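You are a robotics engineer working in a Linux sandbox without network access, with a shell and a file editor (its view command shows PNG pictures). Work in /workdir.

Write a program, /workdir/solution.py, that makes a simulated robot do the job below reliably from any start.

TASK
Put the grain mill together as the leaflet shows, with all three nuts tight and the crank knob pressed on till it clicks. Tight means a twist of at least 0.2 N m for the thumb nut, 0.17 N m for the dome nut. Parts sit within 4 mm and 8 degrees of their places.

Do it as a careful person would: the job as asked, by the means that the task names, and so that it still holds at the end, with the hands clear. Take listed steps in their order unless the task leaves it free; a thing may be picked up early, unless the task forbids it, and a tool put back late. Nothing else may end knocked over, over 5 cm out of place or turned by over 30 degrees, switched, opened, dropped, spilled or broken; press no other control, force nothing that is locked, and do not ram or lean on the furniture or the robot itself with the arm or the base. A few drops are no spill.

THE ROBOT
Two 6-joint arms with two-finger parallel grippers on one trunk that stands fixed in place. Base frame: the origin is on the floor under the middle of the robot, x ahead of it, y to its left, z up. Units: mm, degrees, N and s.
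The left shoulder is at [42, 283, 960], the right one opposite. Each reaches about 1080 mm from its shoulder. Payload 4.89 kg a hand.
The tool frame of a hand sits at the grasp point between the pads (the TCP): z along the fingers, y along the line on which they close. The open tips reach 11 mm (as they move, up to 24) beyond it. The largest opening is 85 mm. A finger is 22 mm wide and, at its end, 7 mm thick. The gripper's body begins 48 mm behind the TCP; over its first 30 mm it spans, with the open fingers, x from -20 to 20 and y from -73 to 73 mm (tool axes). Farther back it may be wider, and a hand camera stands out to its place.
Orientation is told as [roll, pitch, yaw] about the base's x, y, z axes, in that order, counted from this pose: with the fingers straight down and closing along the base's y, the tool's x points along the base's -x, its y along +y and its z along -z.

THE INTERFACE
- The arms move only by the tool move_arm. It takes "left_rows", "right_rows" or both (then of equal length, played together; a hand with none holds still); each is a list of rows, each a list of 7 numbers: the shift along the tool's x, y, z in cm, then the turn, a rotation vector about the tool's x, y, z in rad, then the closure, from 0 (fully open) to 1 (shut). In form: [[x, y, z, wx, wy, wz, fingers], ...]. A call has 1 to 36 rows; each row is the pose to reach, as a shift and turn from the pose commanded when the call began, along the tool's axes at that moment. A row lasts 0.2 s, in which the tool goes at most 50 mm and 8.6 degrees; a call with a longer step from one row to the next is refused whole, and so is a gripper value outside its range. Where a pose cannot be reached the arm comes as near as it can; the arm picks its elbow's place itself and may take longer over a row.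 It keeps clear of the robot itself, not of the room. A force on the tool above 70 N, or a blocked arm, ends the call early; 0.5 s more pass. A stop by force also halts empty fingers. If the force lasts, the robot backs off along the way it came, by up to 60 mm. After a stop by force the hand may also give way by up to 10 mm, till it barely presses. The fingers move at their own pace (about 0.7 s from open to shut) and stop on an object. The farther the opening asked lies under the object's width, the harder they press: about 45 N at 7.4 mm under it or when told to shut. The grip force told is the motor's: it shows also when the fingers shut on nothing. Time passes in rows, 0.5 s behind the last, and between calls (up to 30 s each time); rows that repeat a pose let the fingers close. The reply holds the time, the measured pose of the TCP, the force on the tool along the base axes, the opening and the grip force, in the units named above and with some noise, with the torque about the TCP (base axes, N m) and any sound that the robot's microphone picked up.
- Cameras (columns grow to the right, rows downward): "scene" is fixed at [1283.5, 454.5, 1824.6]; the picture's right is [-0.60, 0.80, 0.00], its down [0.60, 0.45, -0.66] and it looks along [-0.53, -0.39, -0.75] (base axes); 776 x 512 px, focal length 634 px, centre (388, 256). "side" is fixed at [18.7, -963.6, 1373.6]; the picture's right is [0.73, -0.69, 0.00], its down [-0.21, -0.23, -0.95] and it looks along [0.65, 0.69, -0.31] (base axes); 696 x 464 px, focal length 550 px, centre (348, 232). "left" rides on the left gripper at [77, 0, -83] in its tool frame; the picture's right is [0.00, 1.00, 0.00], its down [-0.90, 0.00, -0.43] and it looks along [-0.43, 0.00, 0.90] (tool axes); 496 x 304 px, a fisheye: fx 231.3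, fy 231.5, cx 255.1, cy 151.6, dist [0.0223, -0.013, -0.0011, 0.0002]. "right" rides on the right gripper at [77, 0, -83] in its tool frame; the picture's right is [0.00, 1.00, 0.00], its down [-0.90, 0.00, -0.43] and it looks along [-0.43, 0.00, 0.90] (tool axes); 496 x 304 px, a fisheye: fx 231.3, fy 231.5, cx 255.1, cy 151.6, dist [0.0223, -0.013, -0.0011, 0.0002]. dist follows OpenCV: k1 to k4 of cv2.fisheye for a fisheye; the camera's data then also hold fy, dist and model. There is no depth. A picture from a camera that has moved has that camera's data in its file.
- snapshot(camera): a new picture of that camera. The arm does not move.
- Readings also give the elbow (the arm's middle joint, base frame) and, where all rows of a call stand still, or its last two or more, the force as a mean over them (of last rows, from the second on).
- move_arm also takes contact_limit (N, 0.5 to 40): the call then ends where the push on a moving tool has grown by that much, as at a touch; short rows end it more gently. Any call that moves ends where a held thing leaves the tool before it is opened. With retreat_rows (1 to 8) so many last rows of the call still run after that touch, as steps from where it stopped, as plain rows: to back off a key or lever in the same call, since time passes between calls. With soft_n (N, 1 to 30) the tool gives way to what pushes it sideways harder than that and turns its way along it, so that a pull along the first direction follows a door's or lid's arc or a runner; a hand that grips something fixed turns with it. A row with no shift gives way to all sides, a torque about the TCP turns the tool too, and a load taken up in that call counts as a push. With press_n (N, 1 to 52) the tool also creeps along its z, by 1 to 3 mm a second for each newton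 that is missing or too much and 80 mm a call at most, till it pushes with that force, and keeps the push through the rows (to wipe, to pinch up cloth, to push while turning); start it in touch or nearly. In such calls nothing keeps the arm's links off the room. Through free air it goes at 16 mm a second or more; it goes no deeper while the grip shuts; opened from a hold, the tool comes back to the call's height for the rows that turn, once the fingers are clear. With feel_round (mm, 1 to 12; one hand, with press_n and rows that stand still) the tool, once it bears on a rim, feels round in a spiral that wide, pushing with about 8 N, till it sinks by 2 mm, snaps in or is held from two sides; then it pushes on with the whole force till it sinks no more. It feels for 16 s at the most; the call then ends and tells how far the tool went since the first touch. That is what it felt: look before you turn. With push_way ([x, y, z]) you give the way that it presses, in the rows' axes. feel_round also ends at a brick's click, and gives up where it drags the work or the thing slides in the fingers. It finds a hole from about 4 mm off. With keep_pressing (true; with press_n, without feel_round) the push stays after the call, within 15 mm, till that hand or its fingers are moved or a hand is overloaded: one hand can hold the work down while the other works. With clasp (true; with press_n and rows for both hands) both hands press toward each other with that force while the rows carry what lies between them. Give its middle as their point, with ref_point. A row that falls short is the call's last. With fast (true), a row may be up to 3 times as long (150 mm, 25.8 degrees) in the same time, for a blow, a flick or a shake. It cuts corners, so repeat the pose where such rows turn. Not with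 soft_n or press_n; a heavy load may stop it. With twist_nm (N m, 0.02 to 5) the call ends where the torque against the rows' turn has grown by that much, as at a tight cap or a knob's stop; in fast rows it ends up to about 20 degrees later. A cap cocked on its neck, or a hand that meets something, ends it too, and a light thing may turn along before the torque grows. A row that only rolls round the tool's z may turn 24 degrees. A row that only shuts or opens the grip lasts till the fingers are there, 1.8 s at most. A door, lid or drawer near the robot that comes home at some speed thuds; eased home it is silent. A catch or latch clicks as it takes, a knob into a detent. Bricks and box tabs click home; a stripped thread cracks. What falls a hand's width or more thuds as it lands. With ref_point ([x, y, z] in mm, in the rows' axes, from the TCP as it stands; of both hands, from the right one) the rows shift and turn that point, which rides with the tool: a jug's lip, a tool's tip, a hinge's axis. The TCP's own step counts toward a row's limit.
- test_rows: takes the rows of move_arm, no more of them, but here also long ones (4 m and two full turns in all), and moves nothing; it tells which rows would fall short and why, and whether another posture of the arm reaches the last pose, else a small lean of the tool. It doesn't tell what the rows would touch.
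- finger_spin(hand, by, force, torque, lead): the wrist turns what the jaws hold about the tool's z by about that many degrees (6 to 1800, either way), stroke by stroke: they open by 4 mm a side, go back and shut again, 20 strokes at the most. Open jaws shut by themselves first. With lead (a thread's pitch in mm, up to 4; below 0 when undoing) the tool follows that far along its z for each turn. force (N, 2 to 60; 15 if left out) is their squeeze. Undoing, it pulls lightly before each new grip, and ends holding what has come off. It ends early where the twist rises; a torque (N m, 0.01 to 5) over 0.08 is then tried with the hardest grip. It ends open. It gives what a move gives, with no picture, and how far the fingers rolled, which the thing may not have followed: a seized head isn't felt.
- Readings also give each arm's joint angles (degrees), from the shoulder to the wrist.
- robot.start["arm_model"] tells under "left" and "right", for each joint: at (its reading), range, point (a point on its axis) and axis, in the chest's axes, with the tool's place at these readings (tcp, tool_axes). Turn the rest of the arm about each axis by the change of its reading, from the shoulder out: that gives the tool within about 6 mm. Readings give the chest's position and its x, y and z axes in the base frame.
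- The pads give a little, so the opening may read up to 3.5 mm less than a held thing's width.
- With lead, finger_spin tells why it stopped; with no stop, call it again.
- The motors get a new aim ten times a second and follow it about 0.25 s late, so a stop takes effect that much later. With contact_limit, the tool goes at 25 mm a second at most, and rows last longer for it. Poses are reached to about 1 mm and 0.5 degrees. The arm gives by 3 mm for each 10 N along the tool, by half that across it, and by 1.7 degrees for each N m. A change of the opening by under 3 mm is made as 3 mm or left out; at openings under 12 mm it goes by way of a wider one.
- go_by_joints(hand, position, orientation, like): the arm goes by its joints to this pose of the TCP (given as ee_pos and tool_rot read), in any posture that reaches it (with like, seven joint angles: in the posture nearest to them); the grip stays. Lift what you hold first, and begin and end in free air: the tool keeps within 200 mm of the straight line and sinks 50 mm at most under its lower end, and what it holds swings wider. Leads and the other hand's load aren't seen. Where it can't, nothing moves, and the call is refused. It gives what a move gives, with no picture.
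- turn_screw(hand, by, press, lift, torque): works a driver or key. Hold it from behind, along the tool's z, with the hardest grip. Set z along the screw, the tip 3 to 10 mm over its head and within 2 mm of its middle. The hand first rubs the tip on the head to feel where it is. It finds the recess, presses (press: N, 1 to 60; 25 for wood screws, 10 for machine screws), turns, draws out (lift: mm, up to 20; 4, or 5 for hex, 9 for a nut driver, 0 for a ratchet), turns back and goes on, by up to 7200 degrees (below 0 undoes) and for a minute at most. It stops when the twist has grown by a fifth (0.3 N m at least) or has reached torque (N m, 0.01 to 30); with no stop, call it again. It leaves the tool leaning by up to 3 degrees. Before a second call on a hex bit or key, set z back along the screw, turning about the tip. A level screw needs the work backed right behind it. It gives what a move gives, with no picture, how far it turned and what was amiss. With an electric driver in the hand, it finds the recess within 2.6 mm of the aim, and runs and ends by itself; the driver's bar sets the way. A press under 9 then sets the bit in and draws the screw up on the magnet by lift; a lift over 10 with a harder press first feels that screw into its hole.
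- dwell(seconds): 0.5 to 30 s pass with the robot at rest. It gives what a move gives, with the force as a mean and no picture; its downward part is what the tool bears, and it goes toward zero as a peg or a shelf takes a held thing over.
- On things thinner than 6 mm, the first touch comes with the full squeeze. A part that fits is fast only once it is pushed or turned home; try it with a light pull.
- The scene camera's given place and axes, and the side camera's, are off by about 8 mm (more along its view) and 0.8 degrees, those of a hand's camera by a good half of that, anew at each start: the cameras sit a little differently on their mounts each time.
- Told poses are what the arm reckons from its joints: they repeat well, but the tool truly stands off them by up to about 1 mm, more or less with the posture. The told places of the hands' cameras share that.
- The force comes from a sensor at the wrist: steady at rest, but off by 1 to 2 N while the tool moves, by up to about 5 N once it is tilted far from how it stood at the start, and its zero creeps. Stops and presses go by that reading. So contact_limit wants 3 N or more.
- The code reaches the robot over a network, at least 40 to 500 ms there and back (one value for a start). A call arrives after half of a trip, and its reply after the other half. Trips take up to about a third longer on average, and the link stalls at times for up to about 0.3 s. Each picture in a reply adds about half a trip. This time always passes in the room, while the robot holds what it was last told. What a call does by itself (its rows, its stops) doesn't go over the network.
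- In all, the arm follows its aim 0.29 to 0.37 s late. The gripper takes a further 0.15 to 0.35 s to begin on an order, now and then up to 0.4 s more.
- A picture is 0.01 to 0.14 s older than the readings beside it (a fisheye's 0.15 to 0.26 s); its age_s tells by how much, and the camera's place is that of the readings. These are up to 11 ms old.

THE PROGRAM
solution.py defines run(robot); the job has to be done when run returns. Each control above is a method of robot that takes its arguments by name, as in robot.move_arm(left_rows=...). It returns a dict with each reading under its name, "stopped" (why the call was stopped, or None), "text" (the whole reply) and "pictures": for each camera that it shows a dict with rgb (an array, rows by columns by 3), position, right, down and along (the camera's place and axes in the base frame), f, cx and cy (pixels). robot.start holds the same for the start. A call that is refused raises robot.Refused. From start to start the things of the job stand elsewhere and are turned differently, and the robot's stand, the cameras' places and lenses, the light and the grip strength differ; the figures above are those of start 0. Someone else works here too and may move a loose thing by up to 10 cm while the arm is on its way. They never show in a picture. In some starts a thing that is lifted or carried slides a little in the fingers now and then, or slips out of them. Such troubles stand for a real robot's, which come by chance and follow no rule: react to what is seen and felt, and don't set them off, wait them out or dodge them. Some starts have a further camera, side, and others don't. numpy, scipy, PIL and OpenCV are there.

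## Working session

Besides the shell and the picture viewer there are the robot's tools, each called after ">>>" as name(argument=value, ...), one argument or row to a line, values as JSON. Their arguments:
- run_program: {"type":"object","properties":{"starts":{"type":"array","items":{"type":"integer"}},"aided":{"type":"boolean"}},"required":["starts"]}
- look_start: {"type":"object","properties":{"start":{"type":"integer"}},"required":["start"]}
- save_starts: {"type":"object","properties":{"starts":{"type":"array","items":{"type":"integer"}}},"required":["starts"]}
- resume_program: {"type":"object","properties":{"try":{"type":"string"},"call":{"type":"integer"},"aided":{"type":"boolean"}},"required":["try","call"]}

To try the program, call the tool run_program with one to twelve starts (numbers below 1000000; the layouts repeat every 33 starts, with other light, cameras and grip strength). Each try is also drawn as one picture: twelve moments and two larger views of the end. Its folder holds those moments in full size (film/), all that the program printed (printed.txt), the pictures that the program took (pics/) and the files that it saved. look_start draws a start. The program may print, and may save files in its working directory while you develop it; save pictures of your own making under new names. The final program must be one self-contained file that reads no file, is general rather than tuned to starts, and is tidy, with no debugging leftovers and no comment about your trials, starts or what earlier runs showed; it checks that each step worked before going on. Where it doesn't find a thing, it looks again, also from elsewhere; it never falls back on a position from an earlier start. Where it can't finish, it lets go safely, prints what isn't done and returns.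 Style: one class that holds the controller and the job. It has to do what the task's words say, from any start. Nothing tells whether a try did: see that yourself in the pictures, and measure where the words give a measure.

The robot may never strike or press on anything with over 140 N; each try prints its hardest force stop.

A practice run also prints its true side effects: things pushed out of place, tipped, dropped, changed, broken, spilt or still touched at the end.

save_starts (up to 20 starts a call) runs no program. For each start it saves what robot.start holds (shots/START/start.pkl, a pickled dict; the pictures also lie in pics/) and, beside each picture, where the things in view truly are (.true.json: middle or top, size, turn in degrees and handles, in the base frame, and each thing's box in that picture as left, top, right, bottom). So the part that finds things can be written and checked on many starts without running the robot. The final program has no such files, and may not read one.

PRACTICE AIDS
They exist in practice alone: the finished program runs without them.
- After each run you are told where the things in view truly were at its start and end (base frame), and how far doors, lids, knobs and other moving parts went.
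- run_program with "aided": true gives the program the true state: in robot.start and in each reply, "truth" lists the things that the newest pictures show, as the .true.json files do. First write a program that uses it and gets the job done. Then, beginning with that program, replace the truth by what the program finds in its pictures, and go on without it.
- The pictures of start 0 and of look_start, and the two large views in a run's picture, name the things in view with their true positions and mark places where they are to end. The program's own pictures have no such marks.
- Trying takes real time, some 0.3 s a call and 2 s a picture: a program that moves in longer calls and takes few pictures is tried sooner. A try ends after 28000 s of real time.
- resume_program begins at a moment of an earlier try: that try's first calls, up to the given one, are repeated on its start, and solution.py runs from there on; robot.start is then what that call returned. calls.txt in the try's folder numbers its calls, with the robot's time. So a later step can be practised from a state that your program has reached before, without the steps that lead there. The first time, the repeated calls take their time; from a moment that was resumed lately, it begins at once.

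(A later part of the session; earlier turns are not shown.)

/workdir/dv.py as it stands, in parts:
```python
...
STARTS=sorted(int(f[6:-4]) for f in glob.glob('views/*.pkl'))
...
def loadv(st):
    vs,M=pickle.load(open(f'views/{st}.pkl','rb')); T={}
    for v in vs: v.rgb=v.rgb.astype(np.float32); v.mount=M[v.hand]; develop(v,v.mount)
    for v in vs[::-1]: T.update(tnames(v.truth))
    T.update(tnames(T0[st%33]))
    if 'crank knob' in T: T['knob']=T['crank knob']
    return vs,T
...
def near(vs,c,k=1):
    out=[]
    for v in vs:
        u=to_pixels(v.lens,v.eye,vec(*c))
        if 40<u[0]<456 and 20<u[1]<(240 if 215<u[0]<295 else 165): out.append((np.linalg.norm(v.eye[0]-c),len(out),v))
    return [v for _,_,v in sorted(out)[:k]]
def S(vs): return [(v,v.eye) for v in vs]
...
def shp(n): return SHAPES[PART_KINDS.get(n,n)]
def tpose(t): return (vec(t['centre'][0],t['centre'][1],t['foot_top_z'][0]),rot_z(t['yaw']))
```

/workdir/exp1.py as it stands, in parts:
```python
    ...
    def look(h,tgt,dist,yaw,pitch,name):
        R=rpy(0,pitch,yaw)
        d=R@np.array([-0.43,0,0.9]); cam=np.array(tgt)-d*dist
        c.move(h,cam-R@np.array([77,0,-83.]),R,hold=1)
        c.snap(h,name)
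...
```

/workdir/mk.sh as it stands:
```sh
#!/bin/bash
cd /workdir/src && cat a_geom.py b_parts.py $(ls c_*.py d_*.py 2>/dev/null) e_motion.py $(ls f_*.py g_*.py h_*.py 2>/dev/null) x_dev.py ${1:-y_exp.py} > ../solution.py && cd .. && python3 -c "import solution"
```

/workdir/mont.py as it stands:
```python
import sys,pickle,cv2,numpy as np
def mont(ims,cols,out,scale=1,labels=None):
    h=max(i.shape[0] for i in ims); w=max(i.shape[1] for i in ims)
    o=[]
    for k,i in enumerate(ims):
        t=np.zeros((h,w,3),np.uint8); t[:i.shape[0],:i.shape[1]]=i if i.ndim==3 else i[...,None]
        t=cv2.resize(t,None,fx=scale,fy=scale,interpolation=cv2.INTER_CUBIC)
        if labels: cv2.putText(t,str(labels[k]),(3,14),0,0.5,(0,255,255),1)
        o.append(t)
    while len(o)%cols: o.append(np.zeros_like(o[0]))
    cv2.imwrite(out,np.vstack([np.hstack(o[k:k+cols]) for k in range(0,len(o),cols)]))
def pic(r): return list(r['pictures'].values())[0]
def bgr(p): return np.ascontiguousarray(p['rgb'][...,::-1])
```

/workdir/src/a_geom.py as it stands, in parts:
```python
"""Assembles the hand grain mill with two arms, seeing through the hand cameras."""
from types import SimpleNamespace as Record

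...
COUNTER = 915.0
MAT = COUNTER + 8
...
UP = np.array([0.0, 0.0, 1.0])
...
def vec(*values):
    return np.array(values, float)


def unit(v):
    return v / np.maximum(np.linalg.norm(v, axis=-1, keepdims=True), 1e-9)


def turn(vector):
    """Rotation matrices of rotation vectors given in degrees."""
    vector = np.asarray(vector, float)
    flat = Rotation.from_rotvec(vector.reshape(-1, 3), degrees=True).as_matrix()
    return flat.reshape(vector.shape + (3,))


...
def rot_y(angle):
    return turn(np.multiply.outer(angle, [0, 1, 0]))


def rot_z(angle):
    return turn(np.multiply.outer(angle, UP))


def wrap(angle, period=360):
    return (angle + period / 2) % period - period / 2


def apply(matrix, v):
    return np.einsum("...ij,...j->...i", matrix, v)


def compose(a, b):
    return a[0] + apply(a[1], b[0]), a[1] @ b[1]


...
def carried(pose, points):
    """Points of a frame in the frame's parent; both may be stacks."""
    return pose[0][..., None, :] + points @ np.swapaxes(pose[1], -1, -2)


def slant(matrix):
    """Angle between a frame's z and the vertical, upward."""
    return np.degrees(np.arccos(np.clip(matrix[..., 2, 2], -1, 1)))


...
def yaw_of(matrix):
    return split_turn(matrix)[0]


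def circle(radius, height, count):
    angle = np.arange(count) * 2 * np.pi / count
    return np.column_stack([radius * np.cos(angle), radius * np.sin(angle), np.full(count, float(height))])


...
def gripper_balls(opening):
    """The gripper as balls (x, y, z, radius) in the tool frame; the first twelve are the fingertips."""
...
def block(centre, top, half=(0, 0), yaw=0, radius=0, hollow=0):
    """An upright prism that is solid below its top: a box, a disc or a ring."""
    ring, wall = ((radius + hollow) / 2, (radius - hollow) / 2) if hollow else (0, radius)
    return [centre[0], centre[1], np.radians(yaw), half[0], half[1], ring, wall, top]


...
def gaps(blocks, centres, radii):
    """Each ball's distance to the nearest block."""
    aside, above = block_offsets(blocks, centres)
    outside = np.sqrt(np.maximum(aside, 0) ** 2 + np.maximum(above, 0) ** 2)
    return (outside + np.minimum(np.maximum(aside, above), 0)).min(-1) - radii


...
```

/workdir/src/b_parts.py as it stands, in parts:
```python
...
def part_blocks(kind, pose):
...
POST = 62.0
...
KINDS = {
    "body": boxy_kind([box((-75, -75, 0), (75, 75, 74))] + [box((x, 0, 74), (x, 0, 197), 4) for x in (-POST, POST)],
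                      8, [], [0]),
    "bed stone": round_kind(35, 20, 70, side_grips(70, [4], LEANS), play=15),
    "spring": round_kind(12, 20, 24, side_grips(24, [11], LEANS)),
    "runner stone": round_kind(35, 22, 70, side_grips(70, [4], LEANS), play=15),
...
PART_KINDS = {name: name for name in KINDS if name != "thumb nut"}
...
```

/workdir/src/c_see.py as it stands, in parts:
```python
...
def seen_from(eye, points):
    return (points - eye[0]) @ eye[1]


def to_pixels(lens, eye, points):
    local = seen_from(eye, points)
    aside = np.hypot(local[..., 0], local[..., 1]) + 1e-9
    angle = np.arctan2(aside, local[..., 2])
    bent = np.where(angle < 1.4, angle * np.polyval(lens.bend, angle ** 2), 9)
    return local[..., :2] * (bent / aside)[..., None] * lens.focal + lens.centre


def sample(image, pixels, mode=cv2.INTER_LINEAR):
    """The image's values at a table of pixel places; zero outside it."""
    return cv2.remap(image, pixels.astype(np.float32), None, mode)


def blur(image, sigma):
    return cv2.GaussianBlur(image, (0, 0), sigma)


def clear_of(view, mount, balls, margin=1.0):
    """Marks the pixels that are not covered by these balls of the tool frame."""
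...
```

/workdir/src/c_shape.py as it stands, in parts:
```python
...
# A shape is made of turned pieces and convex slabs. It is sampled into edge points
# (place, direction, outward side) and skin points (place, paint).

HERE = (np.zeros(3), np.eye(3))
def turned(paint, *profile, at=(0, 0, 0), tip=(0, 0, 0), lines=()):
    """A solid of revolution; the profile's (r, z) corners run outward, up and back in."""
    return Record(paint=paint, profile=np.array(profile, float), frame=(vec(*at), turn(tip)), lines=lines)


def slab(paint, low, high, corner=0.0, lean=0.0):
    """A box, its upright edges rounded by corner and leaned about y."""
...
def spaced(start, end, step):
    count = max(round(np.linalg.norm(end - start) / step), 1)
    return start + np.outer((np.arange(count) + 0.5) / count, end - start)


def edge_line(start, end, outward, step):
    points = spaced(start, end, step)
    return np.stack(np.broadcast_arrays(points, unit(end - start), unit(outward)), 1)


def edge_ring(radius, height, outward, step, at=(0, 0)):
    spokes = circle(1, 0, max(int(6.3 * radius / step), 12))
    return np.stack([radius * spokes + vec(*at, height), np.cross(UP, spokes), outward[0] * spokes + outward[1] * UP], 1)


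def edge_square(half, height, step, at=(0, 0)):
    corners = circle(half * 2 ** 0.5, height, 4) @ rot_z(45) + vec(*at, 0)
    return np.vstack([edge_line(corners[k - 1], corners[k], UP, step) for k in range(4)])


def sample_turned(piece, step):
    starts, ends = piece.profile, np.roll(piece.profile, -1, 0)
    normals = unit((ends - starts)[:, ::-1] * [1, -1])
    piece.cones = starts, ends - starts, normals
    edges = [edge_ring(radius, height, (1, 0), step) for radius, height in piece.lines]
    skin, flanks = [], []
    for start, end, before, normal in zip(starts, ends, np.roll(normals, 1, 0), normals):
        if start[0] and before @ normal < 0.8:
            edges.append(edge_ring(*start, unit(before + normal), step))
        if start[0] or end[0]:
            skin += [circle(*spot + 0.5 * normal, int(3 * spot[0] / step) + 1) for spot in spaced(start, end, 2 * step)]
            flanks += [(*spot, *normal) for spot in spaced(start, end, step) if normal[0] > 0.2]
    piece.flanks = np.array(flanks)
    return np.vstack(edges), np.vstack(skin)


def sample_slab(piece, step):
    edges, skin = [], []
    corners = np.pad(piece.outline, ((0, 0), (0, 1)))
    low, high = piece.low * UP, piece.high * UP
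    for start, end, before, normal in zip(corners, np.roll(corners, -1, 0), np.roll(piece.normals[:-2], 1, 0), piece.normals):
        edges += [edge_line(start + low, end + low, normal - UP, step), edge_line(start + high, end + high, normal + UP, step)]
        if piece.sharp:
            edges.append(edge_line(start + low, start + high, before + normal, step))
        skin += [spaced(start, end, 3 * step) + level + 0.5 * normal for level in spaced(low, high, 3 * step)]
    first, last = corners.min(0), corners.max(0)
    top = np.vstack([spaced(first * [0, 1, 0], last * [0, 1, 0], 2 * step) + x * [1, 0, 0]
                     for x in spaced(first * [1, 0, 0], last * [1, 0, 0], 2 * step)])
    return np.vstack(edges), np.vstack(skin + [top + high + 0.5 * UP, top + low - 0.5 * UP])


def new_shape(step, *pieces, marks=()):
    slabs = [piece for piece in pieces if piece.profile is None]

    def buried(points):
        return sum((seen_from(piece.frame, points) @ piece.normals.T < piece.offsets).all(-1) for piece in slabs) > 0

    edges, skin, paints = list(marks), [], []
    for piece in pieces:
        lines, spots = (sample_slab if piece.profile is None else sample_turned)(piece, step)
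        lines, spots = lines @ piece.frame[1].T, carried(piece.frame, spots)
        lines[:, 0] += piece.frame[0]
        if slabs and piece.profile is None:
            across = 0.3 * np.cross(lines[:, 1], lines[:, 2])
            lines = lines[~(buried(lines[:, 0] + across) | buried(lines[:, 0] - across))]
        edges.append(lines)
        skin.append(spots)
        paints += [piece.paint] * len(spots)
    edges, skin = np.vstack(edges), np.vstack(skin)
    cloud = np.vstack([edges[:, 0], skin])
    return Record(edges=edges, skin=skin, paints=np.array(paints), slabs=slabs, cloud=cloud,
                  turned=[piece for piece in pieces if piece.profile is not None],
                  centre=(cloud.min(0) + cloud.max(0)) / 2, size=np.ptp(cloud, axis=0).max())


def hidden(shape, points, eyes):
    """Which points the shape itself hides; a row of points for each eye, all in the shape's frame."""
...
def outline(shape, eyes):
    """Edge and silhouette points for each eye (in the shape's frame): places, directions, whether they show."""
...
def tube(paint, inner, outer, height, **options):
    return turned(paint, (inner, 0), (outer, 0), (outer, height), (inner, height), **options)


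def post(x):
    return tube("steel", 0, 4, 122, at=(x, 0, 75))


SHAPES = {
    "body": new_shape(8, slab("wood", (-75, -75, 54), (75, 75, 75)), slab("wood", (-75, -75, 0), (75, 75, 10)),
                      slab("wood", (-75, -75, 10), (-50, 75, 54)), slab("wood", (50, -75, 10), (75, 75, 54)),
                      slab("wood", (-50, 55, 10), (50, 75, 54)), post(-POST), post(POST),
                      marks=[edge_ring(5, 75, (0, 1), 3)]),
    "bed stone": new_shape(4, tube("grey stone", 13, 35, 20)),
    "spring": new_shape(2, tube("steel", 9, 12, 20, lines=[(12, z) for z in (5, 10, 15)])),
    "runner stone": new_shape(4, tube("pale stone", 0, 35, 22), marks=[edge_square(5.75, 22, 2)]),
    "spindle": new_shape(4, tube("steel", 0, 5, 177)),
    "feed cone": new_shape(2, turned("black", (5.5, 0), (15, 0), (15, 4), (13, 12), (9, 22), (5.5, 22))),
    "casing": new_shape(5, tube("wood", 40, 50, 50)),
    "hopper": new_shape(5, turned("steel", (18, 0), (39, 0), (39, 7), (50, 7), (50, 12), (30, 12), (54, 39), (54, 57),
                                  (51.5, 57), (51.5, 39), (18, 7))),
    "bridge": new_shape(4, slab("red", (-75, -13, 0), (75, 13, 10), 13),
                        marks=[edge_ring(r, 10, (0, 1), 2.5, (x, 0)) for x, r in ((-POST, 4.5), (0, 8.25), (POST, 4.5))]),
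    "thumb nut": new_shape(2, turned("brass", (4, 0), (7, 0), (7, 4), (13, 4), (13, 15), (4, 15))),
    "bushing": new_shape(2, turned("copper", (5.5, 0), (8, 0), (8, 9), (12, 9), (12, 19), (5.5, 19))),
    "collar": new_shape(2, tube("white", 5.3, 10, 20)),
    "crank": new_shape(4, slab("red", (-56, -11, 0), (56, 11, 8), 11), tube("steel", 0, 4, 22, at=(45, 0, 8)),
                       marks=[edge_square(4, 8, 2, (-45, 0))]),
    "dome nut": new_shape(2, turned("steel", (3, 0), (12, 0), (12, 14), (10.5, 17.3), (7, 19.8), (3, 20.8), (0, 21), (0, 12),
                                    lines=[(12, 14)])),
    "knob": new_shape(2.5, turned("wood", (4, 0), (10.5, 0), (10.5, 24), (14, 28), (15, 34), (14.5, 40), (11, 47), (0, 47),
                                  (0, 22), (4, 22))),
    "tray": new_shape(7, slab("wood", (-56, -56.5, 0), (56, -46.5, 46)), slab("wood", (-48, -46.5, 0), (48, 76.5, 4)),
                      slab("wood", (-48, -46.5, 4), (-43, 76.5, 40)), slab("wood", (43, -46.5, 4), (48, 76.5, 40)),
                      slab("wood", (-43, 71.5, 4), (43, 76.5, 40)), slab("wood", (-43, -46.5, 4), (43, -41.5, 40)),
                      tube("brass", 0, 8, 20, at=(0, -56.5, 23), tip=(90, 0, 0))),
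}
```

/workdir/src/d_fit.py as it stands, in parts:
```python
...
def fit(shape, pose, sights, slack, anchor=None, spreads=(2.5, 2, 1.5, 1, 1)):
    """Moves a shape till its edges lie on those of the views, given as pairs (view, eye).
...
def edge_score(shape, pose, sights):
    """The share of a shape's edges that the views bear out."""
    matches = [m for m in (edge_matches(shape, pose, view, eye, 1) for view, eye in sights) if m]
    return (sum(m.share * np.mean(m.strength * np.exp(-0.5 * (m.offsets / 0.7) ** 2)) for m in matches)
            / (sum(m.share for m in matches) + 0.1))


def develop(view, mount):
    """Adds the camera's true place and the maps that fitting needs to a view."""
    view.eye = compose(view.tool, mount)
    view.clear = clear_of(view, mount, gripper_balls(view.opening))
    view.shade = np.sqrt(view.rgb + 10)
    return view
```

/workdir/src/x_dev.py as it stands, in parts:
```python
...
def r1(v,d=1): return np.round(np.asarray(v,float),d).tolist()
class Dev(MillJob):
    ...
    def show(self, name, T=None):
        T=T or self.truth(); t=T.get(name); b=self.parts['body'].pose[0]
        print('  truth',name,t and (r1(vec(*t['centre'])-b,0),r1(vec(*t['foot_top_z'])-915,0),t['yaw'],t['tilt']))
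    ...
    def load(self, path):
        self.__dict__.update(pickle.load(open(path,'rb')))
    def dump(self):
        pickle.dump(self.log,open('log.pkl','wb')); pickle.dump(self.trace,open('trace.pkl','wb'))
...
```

```bash
cd /workdir; python3 - <<'E'
import re
s=open('src/c_shape.py').read()
s=s[:s.index('SHAPES = {')]+'''SHAPES = {
    "body": new_shape(8, slab("wood", (-75, -75, 54), (75, 75, 75)), slab("wood", (-75, -75, 0), (75, 75, 10)),
                      slab("wood", (-75, -75, 10), (-50, 75, 54)), slab("wood", (50, -75, 10), (75, 75, 54)),
                      slab("wood", (-50, 55, 10), (50, 75, 54)), post(-POST), post(POST),
                      marks=[edge_ring(4.5, 75, (0, 1), 3)]),
    "bed stone": new_shape(4, tube("grey stone", 12.7, 35, 19.8)),
    "spring": new_shape(2, tube("steel", 9, 11.6, 20, lines=[(11.6, z) for z in (5, 10, 15)])),
    "runner stone": new_shape(4, tube("pale stone", 0, 35.1, 22), marks=[edge_square(5.25, 22, 2)]),
    "spindle": new_shape(4, turned("steel", (0, 0), (5, 0), (5, 163), (3.3, 163), (3.3, 177), (0, 177))),
    "feed cone": new_shape(2, turned("black", (5, 0), (14.8, 0), (14.8, 7), (9.1, 21.8), (5, 21.8))),
    "casing": new_shape(5, tube("wood", 39.8, 50, 50)),
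    "hopper": new_shape(5, turned("steel", (20, 0), (39, 0), (39, 7), (50, 7), (50, 11), (26, 11), (54, 40), (54.3, 57),
                                  (51.5, 57), (52, 42), (19.7, 8))),
    "bridge": new_shape(4, slab("red", (-75, -12.9, 0), (75, 12.9, 10), 12.9),
                        marks=[edge_ring(r, 10, (0, 1), 2.5, (x, 0)) for x, r in ((-POST, 4.2), (0, 8), (POST, 4.2))]),
    "thumb nut": new_shape(2, turned("brass", (4, 0), (7, 0), (7, 4.3), (12.7, 4.3), (12.7, 14.7), (4, 14.7))),
    "bushing": new_shape(2, turned("copper", (5.3, 0), (7.7, 0), (7.7, 9), (11.8, 9), (11.8, 18.7), (5.3, 18.7))),
    "collar": new_shape(2, tube("white", 5, 10.1, 19.7)),
    "crank": new_shape(4, slab("red", (-56, -11, 0), (56, 11, 8), 11), tube("steel", 0, 4, 22, at=(45, 0, 8)),
                       marks=[edge_square(3.5, 8, 2, (-45, 0))]),
    "dome nut": new_shape(2, turned("steel", (3, 0), (11.8, 0), (11.8, 14), (10.5, 17.3), (7, 19.8), (3, 20.8), (0, 21), (0, 12),
                                    lines=[(11.8, 13.2)])),
    "knob": new_shape(2.5, turned("wood", (4, 0), (10.5, 0), (10.5, 24), (14, 28), (15, 34), (14.5, 40), (11, 47), (0, 47),
                                  (0, 22), (4, 22))),
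    "tray": new_shape(7, slab("wood", (-55.5, -56.5, 0), (55.5, -47.5, 46)), slab("wood", (-48, -47.5, 0), (48, 76.8, 4)),
                      slab("wood", (-48, -47.5, 4), (-43, 76.8, 40)), slab("wood", (43, -47.5, 4), (48, 76.8, 40)),
                      slab("wood", (-43, 71.2, 4), (43, 76.8, 40)), slab("wood", (-43, -47.5, 4), (43, -42, 40)),
                      tube("brass", 0, 8, 20, at=(0, -56.5, 23), tip=(90, 0, 0))),
}
'''
open('src/c_shape.py','w').write(s)
E
./mk.sh y_data.py
cat > cols.py <<'E'
from dv import *
rows=[]
Z={'bridge':933,'crank':933,'body':915}
for s in STARTS:
    vs,T=loadv(s); P={}
    for n in PART_KINDS:
        if n not in T or T[n]['tilt']: continue
        sh=shp(n); p0=tpose(T[n]); P[n]=fit(sh,p0,S(near(vs,T[n]['centre'],4)),(3,3,.5,.2,.2,5),spreads=(2,1,1))
    rng=np.random.default_rng(0)
    b=P['bridge']; sp=P['spindle']
    mat=np.vstack([carried((b[0],b[1]),rng.uniform((-85,-190,-10),(85,10,-10),(150,3))),carried(sp,rng.uniform((-260,-150,0),(140,20,0),(150,3)))])
    G=rng.uniform((b[0][0]-120,b[0][1]-230,915),(b[0][0]+200,b[0][1]+800,915),(1500,3))
    for k,v in enumerate(vs):
        def take(n,paints,pts):
            u=to_pixels(v.lens,v.eye,pts)[None]; ok=sample(v.clear,u,0)[0]>0; ok&=np.linalg.norm(pts-v.eye[0],axis=1)<480
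            c=sample(v.rgb,u)[0]
            for pa in np.unique(paints):
                m=ok&(paints==pa)
                if m.sum()>5: rows.append((s,v.hand,k,n,pa,c[m]))
        for n,p in P.items():
            sh=shp(n); vis=~hidden(sh,sh.skin[None],seen_from(p,v.eye[0])[None])[0]
            if vis.any(): take(n,sh.paints[vis],carried(p,sh.skin[vis]))
        take('mat',np.array(['mat']*300),mat); take('all',np.array(['all']*1500),G)
pickle.dump(rows,open('cols.pkl','wb'))
E
python3 cols.py; python3 - <<'E'
import pickle,numpy as np
R=pickle.load(open('/workdir/cols.pkl','rb'))
def F(c): l=np.log(c+8); return np.stack([l.mean(-1),l[...,0]-l[...,1],l[...,1]-l[...,2]],-1)
for s in (33,40,47):
  for h in('left','right'):
    for n in ('mat','body'):
        print(s,h,n,[np.round(np.median(F(c),0),2).tolist() for (a,b,k,m,p,c) in R if a==s and b==h and m==n and p!='steel' and len(c)>40][:7])
E
```

```text
33 left mat [[4.960000038146973, 0.10000000149011612, 0.10000000149011612], [4.75, 0.05000000074505806, 0.05999999865889549], [4.690000057220459, 0.03999999910593033, 0.03999999910593033], [4.739999771118164, 0.03999999910593033, 0.03999999910593033], [4.730000019073486, 0.019999999552965164, 0.029999999329447746], [4.800000190734863, 0.019999999552965164, 0.05000000074505806], [4.789999961853027, 0.019999999552965164, 0.029999999329447746]]
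33 left body [[5.230000019073486, 0.1599999964237213, 0.3499999940395355], [5.090000152587891, 0.1599999964237213, 0.3799999952316284], [5.039999961853027, 0.17000000178813934, 0.4099999964237213], [5.130000114440918, 0.17000000178813934, 0.4099999964237213]]
33 right mat [[4.900000095367432, 0.019999999552965164, 0.0], [4.800000190734863, 0.009999999776482582, -0.0], [4.739999771118164, 0.009999999776482582, -0.009999999776482582], [4.869999885559082, 0.009999999776482582, -0.0], [4.789999961853027, 0.05000000074505806, 0.009999999776482582], [4.639999866485596, 0.2199999988079071, 0.019999999552965164], [4.809999942779541, 0.09000000357627869, 0.019999999552965164]]
33 right body [[5.070000171661377, 0.15000000596046448, 0.2800000011920929], [5.210000038146973, 0.1599999964237213, 0.3199999928474426], [5.210000038146973, 0.1599999964237213, 0.3199999928474426], [5.21999979019165, 0.14000000059604645, 0.23000000417232513], [5.099999904632568, 0.17000000178813934, 0.33000001311302185], [5.25, 0.14000000059604645, 0.27000001072883606], [4.96999979019165, 0.18000000715255737, 0.3700000047683716]]
40 left mat [[4.820000171661377, 0.17000000178813934, 0.10999999940395355], [4.820000171661377, 0.11999999731779099, 0.27000001072883606], [4.670000076293945, 0.12999999523162842, 0.07000000029802322], [4.760000228881836, 0.07999999821186066, 0.03999999910593033], [4.769999980926514, 0.07000000029802322, 0.029999999329447746], [4.840000152587891, 0.07000000029802322, 0.03999999910593033], [4.71999979019165, 0.07000000029802322, 0.05999999865889549]]
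40 left body [[5.179999828338623, 0.23000000417232513, 0.4300000071525574], [5.099999904632568, 0.25999999046325684, 0.5], [4.869999885559082, 0.25999999046325684, 0.49000000953674316], [4.829999923706055, 0.25, 0.47999998927116394]]
40 right mat [[4.829999923706055, 0.07999999821186066, 0.03999999910593033], [4.869999885559082, 0.07000000029802322, 0.029999999329447746], [4.650000095367432, 0.07000000029802322, 0.029999999329447746], [4.760000228881836, 0.07999999821186066, 0.029999999329447746], [4.78000020980835, 0.10000000149011612, 0.05000000074505806], [4.579999923706055, 0.25, 0.05999999865889549], [4.800000190734863, 0.17000000178813934, 0.07999999821186066]]
40 right body [[5.25, 0.2199999988079071, 0.4300000071525574], [5.239999771118164, 0.23000000417232513, 0.41999998688697815], [5.21999979019165, 0.23000000417232513, 0.4300000071525574], [5.349999904632568, 0.15000000596046448, 0.3199999928474426], [5.119999885559082, 0.25999999046325684, 0.47999998927116394], [5.340000152587891, 0.1599999964237213, 0.33000001311302185], [5.21999979019165, 0.23999999463558197, 0.44999998807907104]]
47 left mat [[4.71999979019165, 0.10000000149011612, 0.03999999910593033], [5.070000171661377, 0.1599999964237213, 0.33000001311302185], [4.769999980926514, -0.05000000074505806, -0.029999999329447746], [4.889999866485596, -0.029999999329447746, -0.009999999776482582], [4.860000133514404, -0.029999999329447746, -0.0], [4.860000133514404, -0.029999999329447746, -0.009999999776482582], [4.690000057220459, -0.029999999329447746, 0.009999999776482582]]
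47 left body [[5.199999809265137, 0.15000000596046448, 0.3499999940395355], [5.21999979019165, 0.17000000178813934, 0.38999998569488525], [5.210000038146973, 0.17000000178813934, 0.4099999964237213], [4.909999847412109, 0.18000000715255737, 0.41999998688697815]]
47 right mat [[4.679999828338623, -0.019999999552965164, -0.019999999552965164], [4.579999923706055, -0.029999999329447746, -0.029999999329447746], [4.579999923706055, -0.029999999329447746, -0.029999999329447746], [4.699999809265137, -0.029999999329447746, -0.03999999910593033], [4.679999828338623, -0.029999999329447746, -0.029999999329447746], [4.630000114440918, -0.009999999776482582, -0.03999999910593033], [4.670000076293945, 0.10000000149011612, 0.019999999552965164]]
47 right body [[5.03000020980835, 0.20000000298023224, 0.4000000059604645], [5.079999923706055, 0.1899999976158142, 0.4000000059604645], [5.159999847412109, 0.18000000715255737, 0.3700000047683716], [5.159999847412109, 0.1599999964237213, 0.33000001311302185], [5.239999771118164, 0.1599999964237213, 0.3400000035762787], [5.159999847412109, 0.17000000178813934, 0.3100000023841858], [4.860000133514404, 0.20999999344348907, 0.4000000059604645]]
```

```bash
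cd /workdir; python3 - <<'E'
import pickle,numpy as np,cv2
R=pickle.load(open('/workdir/cols.pkl','rb'))
def F(c): l=np.log(c+8); return np.stack([l.mean(-1)/.25,(l[...,0]-l[...,1])/.06,(l[...,1]-l[...,2])/.09],-1).astype(np.float32)
rng=np.random.default_rng(0)
from collections import defaultdict
D=defaultdict(list)
for a,b,k,m,p,c in R: D[p if p not in('steel','wood') else p+' '+m].append(c[rng.permutation(len(c))[:60]])
for p,cs in D.items():
    c=np.vstack(cs); c=c[rng.permutation(len(c))[:20000]]; f=F(c); K=12 if p=='all' else 6
    _,lab,cen=cv2.kmeans(f,K,None,(3,50,.01),3,cv2.KMEANS_PP_CENTERS); lab=lab[:,0]
    o=np.argsort(-cen[:,0]); print(p,' '.join(f"{tuple(np.median(c[lab==k],0).astype(int).tolist())}{(lab==k).mean()*100:.0f}%".replace(' ','') for k in o))
E
```

```text
steel body (192,185,173)17% (194,159,116)26% (157,114,71)29% (96,79,63)12% (112,70,41)13% (0,0,0)2%
wood body (223,194,144)31% (202,160,103)31% (127,84,46)22% (70,41,18)12% (28,12,4)4% (3,1,1)1%
grey stone (182,177,171)40% (147,139,134)23% (88,86,84)13% (86,78,70)10% (56,53,52)10% (34,31,29)5%
pale stone (233,218,198)36% (202,183,160)22% (143,121,97)17% (108,97,87)14% (95,77,62)8% (19,17,14)2%
steel spindle (171,163,152)15% (189,160,117)20% (150,115,77)17% (106,96,85)21% (95,76,59)19% (113,77,45)8%
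wood casing (227,194,145)18% (152,106,61)20% (117,94,73)14% (115,72,36)26% (90,62,38)11% (77,42,16)12%
steel hopper (214,209,204)27% (149,143,134)27% (89,85,78)24% (70,60,49)8% (54,52,49)12% (0,0,0)3%
red (207,144,132)21% (181,99,94)24% (176,73,68)23% (167,53,48)19% (45,11,9)7% (52,6,5)6%
wood tray (226,194,143)23% (199,157,103)26% (156,108,63)24% (123,77,38)18% (100,76,54)5% (85,47,17)5%
mat (200,157,107)13% (106,105,108)56% (171,80,77)4% (127,82,43)10% (56,54,53)14% (141,42,38)4%
all (181,174,166)12% (210,172,120)10% (181,90,83)2% (101,101,102)25% (84,131,87)1% (136,91,49)8% (88,74,63)13% (53,49,48)12% (131,39,34)1% (45,35,28)9% (73,41,15)4% (11,7,6)3%
steel spring (185,181,178)29% (134,130,128)32% (106,96,87)10% (86,85,84)18% (53,50,48)9% (18,16,14)2%
black (178,136,94)2% (90,87,88)23% (50,48,48)29% (22,21,21)18% (20,16,15)14% (5,4,4)13%
copper (218,174,124)21% (127,71,39)31% (76,58,48)20% (55,21,5)15% (14,5,3)6% (27,3,0)7%
white (233,230,226)21% (146,143,139)31% (124,112,100)11% (98,95,93)23% (63,58,52)11% (34,30,25)3%
steel crank (215,209,207)22% (116,95,91)17% (142,86,80)18% (132,64,60)20% (118,43,39)16% (97,26,23)7%
steel dome nut (202,198,193)19% (126,121,115)24% (78,77,78)20% (77,71,66)17% (44,44,45)18% (44,37,30)3%
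brass (212,190,108)17% (146,108,42)26% (75,64,47)27% (53,32,3)14% (43,30,11)10% (15,3,0)6%
```

```bash
cd /workdir; python3 - <<'E'
s=open('src/c_shape.py').read()
s=s.replace('''            skin += [circle(*spot + 0.5 * normal, int(3 * spot[0] / step) + 1) for spot in spaced(start, end, 2 * step)]
''','''            skin += [edge_ring(*spot, normal, 1.6 * step)[:, ::2] for spot in spaced(start, end, 1.6 * step)]
''')
s=s.replace('''        skin += [spaced(start, end, 3 * step) + level + 0.5 * normal for level in spaced(low, high, 3 * step)]
    first, last = corners.min(0), corners.max(0)
    top = np.vstack([spaced(first * [0, 1, 0], last * [0, 1, 0], 2 * step) + x * [1, 0, 0]
                     for x in spaced(first * [1, 0, 0], last * [1, 0, 0], 2 * step)])
    return np.vstack(edges), np.vstack(skin + [top + high + 0.5 * UP, top + low - 0.5 * UP])
''','''    first, last = corners.min(0), corners.max(0)
    for row in spaced(first, vec(first[0], last[1], 0), 2 * step):
        end = vec(last[0], row[1], 0)
        skin += [edge_line(row + level, end + level, side, 2 * step)[:, ::2] for level, side in ((high, UP), (low, -UP))]
    return np.vstack(edges), np.vstack(skin)
''')
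s=s.replace('''        lines, spots = lines @ piece.frame[1].T, carried(piece.frame, spots)
        lines[:, 0] += piece.frame[0]
''','''        lines, spots = lines @ piece.frame[1].T, spots @ piece.frame[1].T
        lines[:, 0] += piece.frame[0]
        spots[:, 0] += piece.frame[0]
        spots = spots[~buried(spots[:, 0] + 0.3 * spots[:, 1])]
''')
s=s.replace('''        return sum((seen_from(piece.frame, points) @ piece.normals.T < piece.offsets).all(-1) for piece in slabs) > 0
''','''        inside = np.zeros(len(points), bool)
        for piece in slabs:
            inside |= (seen_from(piece.frame, points) @ piece.normals.T < piece.offsets).all(-1)
        return inside
''').replace("        if slabs and piece.profile is None:","        if piece.profile is None:")
s=s.replace("cloud = np.vstack([edges[:, 0], skin])","cloud = np.vstack([edges[:, 0], skin[:, 0]])")
s=s.replace("(place, direction, outward side) and skin points (place, paint).","(place, direction, outward side) and skin points (place, outward side) with their paints.")
s=s.replace("max(int(6.3 * radius / step), 12)","max(int(6.3 * radius / step), 8)")
open('src/c_shape.py','w').write(s)
s=open('cols.py').read()
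s=s.replace("vis=~hidden(sh,sh.skin[None],seen_from(p,v.eye[0])[None])[0]","vis=~hidden(sh,(sh.skin[:,0]+.3*sh.skin[:,1])[None],seen_from(p,v.eye[0])[None])[0]&(sh.skin[:,1,2]>.4)").replace("sh.skin[vis]","sh.skin[vis,0]")
open('cols.py','w').write(s)
E
./mk.sh y_data.py; python3 cols.py; python3 - <<'E'
import pickle,numpy as np,cv2
R=pickle.load(open('/workdir/cols.pkl','rb'))
def F(c): l=np.log(c+8); return np.stack([l.mean(-1)/.25,(l[...,0]-l[...,1])/.06,(l[...,1]-l[...,2])/.09],-1).astype(np.float32)
rng=np.random.default_rng(0)
from collections import defaultdict
D=defaultdict(list)
for a,b,k,m,p,c in R: D[p if p not in('steel','wood') else p+' '+m].append(c[rng.permutation(len(c))[:60]])
for p,cs in D.items():
    if p in('all','mat'): continue
    c=np.vstack(cs); c=c[rng.permutation(len(c))[:20000]]; f=F(c); K=6
    _,lab,cen=cv2.kmeans(f,K,None,(3,50,.01),3,cv2.KMEANS_PP_CENTERS); lab=lab[:,0]
    o=np.argsort(-cen[:,0]); print(p,' '.join(f"{tuple(np.median(c[lab==k],0).astype(int).tolist())}{(lab==k).mean()*100:.0f}%".replace(' ','') for k in o))
E
```

```text
steel body (236,235,232)45% (210,199,189)21% (156,150,142)17% (151,135,118)9% (106,99,93)7% (0,0,0)2%
wood body (227,201,158)26% (217,182,126)39% (198,153,96)25% (121,81,46)5% (42,20,4)3% (7,3,1)1%
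grey stone (187,181,178)26% (186,176,165)21% (168,168,170)11% (148,144,142)23% (152,142,132)14% (107,99,94)5%
pale stone (236,223,205)44% (222,203,179)41% (143,134,123)6% (33,30,27)4% (12,8,6)2% (4,4,3)3%
wood casing (248,223,181)19% (236,206,159)28% (228,193,140)29% (218,179,121)17% (205,159,98)6% (32,24,16)0%
steel hopper (226,223,218)31% (173,168,160)32% (144,134,121)14% (108,104,98)14% (78,72,63)8% (0,0,0)2%
red (210,145,134)25% (191,103,97)24% (181,72,67)25% (163,51,46)22% (17,12,12)2% (43,2,1)2%
brass (247,239,188)10% (222,199,110)18% (189,153,66)21% (138,105,52)13% (142,103,36)29% (110,74,19)10%
wood tray (231,200,150)25% (211,171,115)33% (179,132,82)22% (137,90,51)16% (93,55,25)4% (31,25,17)0%
steel spindle (226,220,213)37% (171,162,153)28% (132,116,99)14% (114,110,103)13% (122,93,71)4% (62,56,49)4%
steel spring (221,218,216)28% (192,186,181)23% (182,182,182)20% (168,155,142)6% (152,148,145)18% (117,111,106)5%
black (138,137,140)17% (128,120,115)14% (98,96,100)19% (84,79,76)13% (68,67,70)22% (50,48,48)15%
copper (241,216,175)16% (221,175,119)17% (193,129,80)16% (160,94,55)21% (129,68,35)21% (98,46,19)9%
white (239,239,237)44% (219,216,211)39% (229,213,197)5% (185,182,177)11% (132,93,56)0% (30,26,23)0%
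steel crank (232,229,229)53% (219,204,198)21% (178,153,143)9% (153,147,142)12% (160,116,79)1% (126,107,98)4%
steel dome nut (234,233,232)26% (199,194,190)22% (162,159,156)17% (162,153,141)15% (128,123,117)12% (118,108,96)8%
```

```bash
cd /workdir; cat > src/d_search.py <<'E'


# ---------------------------------------------------------------- searching

PAINTS = {
    "wood": [(240, 213, 168), (217, 182, 126), (190, 143, 90), (140, 95, 55)],
    "grey stone": [(186, 180, 175), (150, 145, 140)],
    "pale stone": [(236, 223, 205), (220, 202, 178)],
    "steel": [(232, 230, 227), (185, 181, 176), (145, 140, 133)],
    "red": [(208, 143, 133), (191, 103, 97), (172, 62, 56), (120, 38, 33)],
    "brass": [(247, 239, 188), (222, 199, 110), (185, 148, 62), (138, 100, 35), (100, 70, 20)],
    "copper": [(241, 216, 175), (221, 175, 119), (193, 129, 80), (150, 85, 48), (98, 46, 19)],
    "black": [(85, 83, 85), (60, 59, 60), (40, 39, 39), (20, 19, 19)],
    "white": [(238, 238, 236), (215, 212, 207), (180, 177, 172)],
    "green": [(110, 150, 105), (84, 131, 87), (55, 95, 55)],
    "felt": [(135, 135, 138), (105, 105, 108), (80, 80, 82)],
    "granite": [(120, 100, 85), (88, 74, 63), (55, 47, 42), (40, 31, 25)],
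}


def paint_tables():
    """For each paint, how surely each of 32 x 32 x 32 colours is that paint rather than the ground."""
    def tone(rgb):
        red, green, blue = np.moveaxis(np.log(np.asarray(rgb) + 8.0), -1, 0)
        return np.stack([(red + green + blue) / 0.66, (red - green) / 0.065, (green - blue) / 0.09], -1)

    cube = tone(np.moveaxis(np.mgrid[4:256:8, 4:256:8, 4:256:8], 0, -1).reshape(-1, 1, 3))
    likely = {paint: ((1 + ((cube - tone(colours)) ** 2).sum(-1) / 6) ** -4).max(1) for paint, colours in PAINTS.items()}
    return {paint: (own / (own + 0.04 + likely["granite"] + likely["felt"] * (paint != "felt"))).astype(np.float32)
            for paint, own in likely.items()}


PAINT_TABLES = paint_tables()


def develop(view, mount, balls=None):
    """Adds the camera's true place and the maps that searching and fitting need to a view."""
    view.eye = compose(view.tool, mount)
    view.clear = clear_of(view, mount, gripper_balls(view.opening) if balls is None else balls)
    view.shade = np.sqrt(view.rgb + 10)
    view.colours = ((blur(view.rgb, 0.6) // 8) @ [1024, 32, 1]).astype(np.int16)
    dy, dx = np.gradient(blur(view.shade, 0.6), axis=(0, 1))
    energy = (dx * dx + dy * dy).sum(-1) + 0.5 ** 2
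    view.grain = np.dstack([(dy * dy - dx * dx).sum(-1), -2 * (dx * dy).sum(-1)]) * (view.clear / energy)[..., None]
    return view


def paint_map(view, paint):
    return PAINT_TABLES[paint][view.colours] * view.clear


def lit_skin(shape, matrices, eyes):
    """Which skin points face upward and show, for each turn and eye (in the shape's frame)."""
    points = np.broadcast_to(shape.skin[:, 0] + 0.3 * shape.skin[:, 1], (len(eyes), len(shape.skin), 3))
    return (matrices[:, 2] @ shape.skin[:, 1].T > 0.4) & ~hidden(shape, points, eyes)


def paint_score(shape, pose, sights):
    """How well the shape's upper faces have their paints in the views."""
    total = count = 0
    for view, eye in sights:
        lit = lit_skin(shape, pose[1][None], seen_from(pose, eye[0])[None])[0]
        for paint in set(shape.paints[lit]):
            pixels = to_pixels(view.lens, eye, carried(pose, shape.skin[lit & (shape.paints == paint), 0]))[None]
            clear = sample(view.clear, pixels, cv2.INTER_NEAREST) > 0
            total += PAINT_TABLES[paint][sample(view.colours, pixels, cv2.INTER_NEAREST)[clear]].sum()
            count += clear.sum()
    return total / (count + 1)


def match_score(shape, pose, sights):
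    return edge_score(shape, pose, sights) * (0.3 + 0.7 * paint_score(shape, pose, sights))


def best_sights(views, spot, size, blocks, count=4):
    """The nearest views in which the spot's surroundings show."""
    ring = spot + np.vstack([circle(size / 2, 0, 8), [0, 0, 0]])
    rated = []
    for view in views:
        shown = sample(view.clear, to_pixels(view.lens, view.eye, ring)[None], cv2.INTER_NEAREST).mean()
        distance = np.linalg.norm(view.eye[0] - spot)
        line = spot + np.outer(np.arange(size / 2 + 15, distance, 5), unit(view.eye[0] - spot))
        covered = len(line) and (gaps(blocks, line, 0) < 0).sum() > 2
        if shown > 0.4 and not covered and view.eye[0][2] - spot[2] > 0.45 * distance:
            rated.append((distance / shown, len(rated), view))
    return [(view, view.eye) for _, _, view in sorted(rated)[:count]]


def likely_spots(shape, height, views, zone, count):
    """Places in the zone (x and y ranges) where the shape's paint stands out from its surroundings."""
    step = max(2.0, shape.size / 20)
    x, y = np.meshgrid(np.arange(*zone[0], step), np.arange(*zone[1], step), indexing="ij")
    grid = np.stack([x, y, np.full_like(x, height)], -1)
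    paint = Counter(shape.paints).most_common(1)[0][0]
    total, weights = np.zeros(x.shape), np.full(x.shape, 0.03)
    for view in views:
        pixels = to_pixels(view.lens, view.eye, grid)
        weight = (300 / np.linalg.norm(grid - view.eye[0], axis=-1)).clip(0, 1.3) ** 5
        total += weight * sample(paint_map(view, paint), pixels)
        weights += weight * sample(view.clear, pixels, cv2.INTER_NEAREST)
    width = np.sqrt(np.ptp(shape.cloud, axis=0)[:2].prod()) / step
    evidence = blur(total / weights, 0.35 * width) - 0.8 * blur(total / weights, 0.8 * width)
    spots = []
    for _ in range(count):
        spots.append(grid[np.unravel_index(evidence.argmax(), x.shape)])
        evidence[np.linalg.norm(grid - spots[-1], axis=-1) < 0.6 * width * step] = -1
    return spots


def scan(shape, spot, matrices, floors, sights, reach):
    """The best place round the spot for each turn of the shape as it rests on one of the floors, best first."""
    step = np.clip(shape.size / 20, 2, 6)
    offsets = step * np.arange(-(reach // step), reach // step + 1)
    shifts = np.stack(np.meshgrid(offsets, offsets, vec(*floors) - floors[0]), -1).reshape(-1, 3).astype(np.float32)
    origins = spot - matrices @ shape.centre
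    origins[:, 2] = floors[0] - (matrices[:, 2] @ shape.cloud.T).min(1)
    edges, paints = np.zeros((2, len(matrices), len(shifts)))

    def spread_out(view, eye, points, chosen):
        turns, picks = np.nonzero(chosen & (np.cumsum(chosen, 1) % (chosen.sum(1, keepdims=True) // 50 + 1) == 0))
        places = origins[turns] + apply(matrices[turns], points[turns, picks])
        pixels = to_pixels(view.lens, eye, places)
        slopes = np.stack([to_pixels(view.lens, eye, places + axis) - pixels for axis in np.eye(3)], 1)
        share = turns == np.arange(len(matrices))[:, None]
        table = pixels[:, None].astype(np.float32) + shifts @ slopes.astype(np.float32)
        return turns, picks, slopes, table, (share / (share.sum(1, keepdims=True) + 3)).astype(np.float32)

    for view, eye in sights:
        eyes = apply(np.swapaxes(matrices, 1, 2), eye[0] - origins)
        points, directions, shown = outline(shape, eyes)
        turns, picks, slopes, table, share = spread_out(view, eye, points, shown)
        du, dv = unit(np.einsum("ni,nij->nj", apply(matrices[turns], directions[turns, picks]), slopes)).T
        sigma = 0.45 * step * view.lens.focal[0] / np.linalg.norm(eye[0] - spot)
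        grain = sample(blur(view.grain, sigma) * max(sigma / 1.2, 1), table)
        edges += (share * (du * du - dv * dv)) @ grain[..., 0] + (share * 2 * du * dv) @ grain[..., 1]
        points = np.broadcast_to(shape.skin[:, 0], (len(eyes), len(shape.skin), 3))
        turns, picks, slopes, table, share = spread_out(view, eye, points, lit_skin(shape, matrices, eyes))
        for paint in set(shape.paints[picks]):
            own = shape.paints[picks] == paint
            paints += share[:, own] @ sample(paint_map(view, paint), table[own], cv2.INTER_NEAREST)
    scores = edges / len(sights) * (0.3 + 0.7 * paints / len(sights))
    return [(scores[k].max(), (origins[k] + shifts[scores[k].argmax()], matrices[k])) for k in np.argsort(-scores.max(1))]


def leanings(*sets):
    """Turns of a round part: for each tilt, so many directions."""
    return turn(np.vstack([circle(tilt, 0, count) for tilt, count in sets]))


def search(look, spots, views, blocks, reach=None):
    """Fits of a thing round the spots: (score, pose), best first."""
    shape, rough = look.shape, []
    for spot in spots:
        sights = best_sights(views, spot, min(shape.size, 120), blocks)
        if sights:
            found = scan(shape, spot, look.turns, look.floors, sights[:3], reach or look.reach)
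            rough += [(score * (1 - 0.1 * rank), pose, sights) for rank, (score, pose) in enumerate(found[:4])]
    fits = []
    for _, pose, sights in sorted(rough, key=lambda entry: -entry[0])[:8]:
        pose = fit(shape, pose, sights, look.slack, spreads=(max(shape.size / 35, 2), 2, 1.5, 1, 1))
        fits.append((match_score(shape, pose, sights), pose))
    return sorted(fits, key=lambda entry: -entry[0])


def new_look(name, height, turns, slack, floors=(COUNTER, MAT), reach=None):
    return Record(shape=SHAPES[name], height=COUNTER + height, turns=turns, slack=slack, floors=floors,
                  reach=reach or max(SHAPES[name].size / 4, 9))


LEVEL = (10, 10, 1, 0.2, 0.2, 10)
LOOSE = (8, 8, 3, 15, 15, 30)
TUMBLED = leanings((0, 1), (15, 6), (28, 10), (45, 12), (68, 12), (90, 20), (112, 12), (180, 1))
TIPPED = leanings((0, 1), (12, 8), (24, 12))
ALL_ROUND = rot_z(np.arange(0, 360, 6))
LOOKS = {
    "body": new_look("body", 75, ALL_ROUND, LEVEL, [COUNTER]),
    "tray": new_look("tray", 35, ALL_ROUND, (10, 10, 2, 3, 3, 10)),
    "bridge": new_look("bridge", 28, ALL_ROUND[:30], (10, 10, 3, 5, 5, 10), (MAT, MAT + 10)),
    "crank": new_look("crank", 22, np.vstack([rot_z(np.arange(0, 360, 8)) @ rot_y(tip) for tip in (0, -12, 12)]), LOOSE,
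                      (COUNTER, MAT, MAT + 10), 32),
    "spindle": new_look("spindle", 38, HERE[1][None], (10, 10, 1, 1, 1, 1), [MAT], 20),
    "casing": new_look("casing", 50, TIPPED, LOOSE),
    "hopper": new_look("hopper", 45, TIPPED, LOOSE),
    **{name: new_look(name, 27, TIPPED, LOOSE) for name in ("bed stone", "runner stone")},
    **{name: new_look(name, 23, TUMBLED, LOOSE) for name in ("spring", "feed cone", "thumb nut", "bushing", "collar", "dome nut")},
    "knob": new_look("knob", 40, TUMBLED, LOOSE, reach=16),
}
E
python3 - <<'E'
s=open('/workdir/src/d_fit.py').read()
s=s[:s.index('\n\ndef develop')]
open('/workdir/src/d_fit.py','w').write(s)
E
sed -i 's/^from types import/from collections import Counter\nfrom types import/' src/a_geom.py; ./mk.sh y_data.py
cat > ts.py <<'E'
from dv import *
names=sys.argv[1].split(','); sts=eval(sys.argv[2]); NC=int(sys.argv[3]) if len(sys.argv)>3 else 6
for s in sts:
    vs,T=loadv(s); V=[v for v in vs if v.name=='survey']; b=T['bridge']['centre']
    zone=((b[0]-150,b[0]+170),(b[1]-235,b[1]+780))
    body=part_blocks(KINDS['body'],tpose(T['body'])); none=np.array([block((0,0),0)])
    out=[]
    for n in names:
        lk=LOOKS[PART_KINDS[n]]; t=time.process_time()
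        spots=likely_spots(lk.shape,lk.height,V,zone,NC); F=search(lk,spots,V,none if n=='body' else np.array(body)); t=time.process_time()-t
        C=[p[0]+p[1]@lk.shape.centre for _,p in F]
        if n not in T: out.append(f'{n[:6]} ? {F[0][0]:.2f} {r1(C[0],0)} t{slant(F[0][1][1]):.0f}'); continue
        tc=[vec(*T[m]['centre']) for m in T if PART_KINDS.get(m)==PART_KINDS[n]]; c=vec(*T[n]['centre'])
        rank=[k for k,p in enumerate(spots) if np.linalg.norm((p-c)[:2],np.inf)<lk.reach+2]
        good=[k for k in range(len(F)) if np.linalg.norm(C[k]-c)<8]; bad=[F[k][0] for k in range(len(F)) if min(np.linalg.norm(C[k]-x) for x in tc)>=14]
        if good:
            k=good[0]; out.append(f"{'!' if bad and bad[0]>F[k][0] else ''}{n[:6]} r{rank[0] if rank else '-'} {F[k][0]:.2f}/{bad[0] if bad else 0:.2f} e{np.linalg.norm(C[k]-c):.0f} t{slant(F[k][1][1]):.0f}/{T[n]['tilt']}"+(f" y{wrap(yaw_of(F[k][1][1])-T[n]['yaw']):.0f}" if n in('body','tray','crank') else '')+(f' {t:.1f}s' if s==sts[0] else ''))
        else: out.append(f"!!{n[:6]} r{rank[0] if rank else '-'} {F[0][0]:.2f} t{T[n]['tilt']}")
    print(s,' | '.join(out),flush=True)
E
export OMP_NUM_THREADS=1; python3 ts.py "body,tray,bridge,crank,casing,hopper,bed stone,runner stone" "STARTS[:6]" > /tmp/a & python3 ts.py "spring,feed cone,first thumb nut,second thumb nut,bushing,collar,dome nut,knob" "STARTS[:6]" >/tmp/b; wait; cat /tmp/a /tmp/b
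```

```text
33 body r0 0.65/0.23 e1 t0/0 y-180 1.6s | tray r1 0.53/0.39 e3 t0/0 y0 1.2s | bridge r0 0.59/0.25 e0 t1/0 0.4s | crank r2 0.61/0.30 e0 t3/0 y-0 1.7s | !!casing r- 0.22 t0 | hopper r1 0.51/0.18 e1 t0/0 0.7s | !!bed st r- 0.56 t0 | runner r0 0.64/0.20 e2 t0/0 0.3s
34 body r0 0.65/0.23 e1 t0/0 y0 | tray r1 0.56/0.40 e1 t2/0 y-0 | bridge r0 0.64/0.21 e1 t2/0 | crank r2 0.58/0.29 e1 t1/0 y0 | !!casing r- 0.22 t0 | hopper r3 0.56/0.16 e1 t0/0 | !bed st r4 0.60/0.61 e1 t12/12 | runner r0 0.73/0.15 e1 t1/0
35 body r0 0.67/0.23 e1 t0/0 y0 | tray r1 0.57/0.40 e2 t0/0 y0 | bridge r0 0.60/0.00 e1 t4/0 | crank r2 0.57/0.27 e1 t0/0 y-0 | !!casing r- 0.25 t0 | hopper r1 0.56/0.15 e1 t0/0 | !!bed st r- 0.60 t13 | runner r0 0.68/0.19 e2 t2/0
36 body r0 0.58/0.20 e1 t0/0 y180 | tray r1 0.54/0.38 e1 t1/0 y-0 | bridge r0 0.62/0.30 e1 t3/0 | crank r2 0.57/0.35 e1 t0/0 y0 | !!casing r- 0.23 t0 | hopper r3 0.45/0.11 e2 t0/0 | !!bed st r- 0.60 t0 | runner r1 0.58/0.21 e2 t1/0
37 body r0 0.68/0.23 e1 t0/0 y-180 | tray r1 0.60/0.44 e2 t0/0 y0 | bridge r1 0.65/0.28 e1 t1/0 | crank r2 0.63/0.32 e1 t11/10 y-0 | !!casing r- 0.23 t0 | hopper r3 0.55/0.16 e1 t0/0 | !!bed st r- 0.64 t0 | runner r0 0.72/0.21 e1 t1/0
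38 body r0 0.56/0.25 e2 t0/0 y180 | tray r1 0.51/0.37 e1 t2/0 y-0 | bridge r0 0.48/0.00 e0 t1/0 | crank r2 0.50/0.29 e1 t1/0 y-0 | !!casing r- 0.25 t0 | hopper r1 0.54/0.14 e2 t13/12 | !!bed st r- 0.62 t0 | runner r0 0.72/0.18 e2 t0/0
33 !!spring r- 0.24 t0 | !feed c r0 0.34/0.37 e2 t4/0 0.7s | first  r0 0.65/0.00 e1 t2/0 0.7s | second r1 0.65/0.00 e1 t5/0 0.7s | bushin r5 0.64/0.27 e3 t15/0 0.7s | !!collar r- 0.39 t0 | !!dome n r- 0.30 t0 | knob ? 0.54 [852.0, -222.0, 935.0] t102
34 !!spring r- 0.30 t0 | feed c r2 0.50/0.29 e1 t26/27 | first  r1 0.63/0.00 e1 t9/14 | second r0 0.62/0.00 e1 t3/0 | bushin r3 0.65/0.47 e2 t3/0 | !collar r0 0.43/0.48 e7 t83/90 | !!dome n r- 0.42 t0 | knob ? 0.54 [782.0, -274.0, 936.0] t78
35 !!spring r- 0.31 t90 | feed c r2 0.47/0.28 e1 t3/0 | first  r1 0.57/0.00 e1 t6/14 | second r0 0.62/0.00 e1 t4/0 | !!bushin r- 0.29 t0 | !!collar r- 0.44 t0 | !!dome n r- 0.38 t0 | knob ? 0.43 [675.0, -186.0, 947.0] t2
36 !!spring r- 0.30 t90 | !!feed c r- 0.30 t23 | first  r1 0.63/0.00 e1 t1/0 | second r0 0.60/0.00 e1 t2/0 | bushin r3 0.65/0.27 e1 t1/0 | !!collar r- 0.44 t0 | !!dome n r- 0.37 t0 | knob ? 0.44 [674.0, -172.0, 946.0] t1
37 !!spring r- 0.41 t0 | !!feed c r- 0.23 t0 | first  r0 0.68/0.00 e1 t1/0 | second r1 0.61/0.00 e1 t3/0 | bushin r4 0.66/0.41 e1 t3/0 | !!collar r- 0.54 t0 | !!dome n r- 0.44 t0 | knob ? 0.62 [784.0, -280.0, 937.0] t80
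38 !!spring r- 0.28 t0 | feed c r- 0.28/0.23 e5 t90/0 | first  r1 0.57/0.00 e1 t7/0 | second r0 0.53/0.00 e2 t8/0 | !!bushin r- 0.39 t0 | !!collar r- 0.42 t0 | !!dome n r- 0.38 t0 | knob ? 0.52 [692.0, -266.0, 937.0] t81
```

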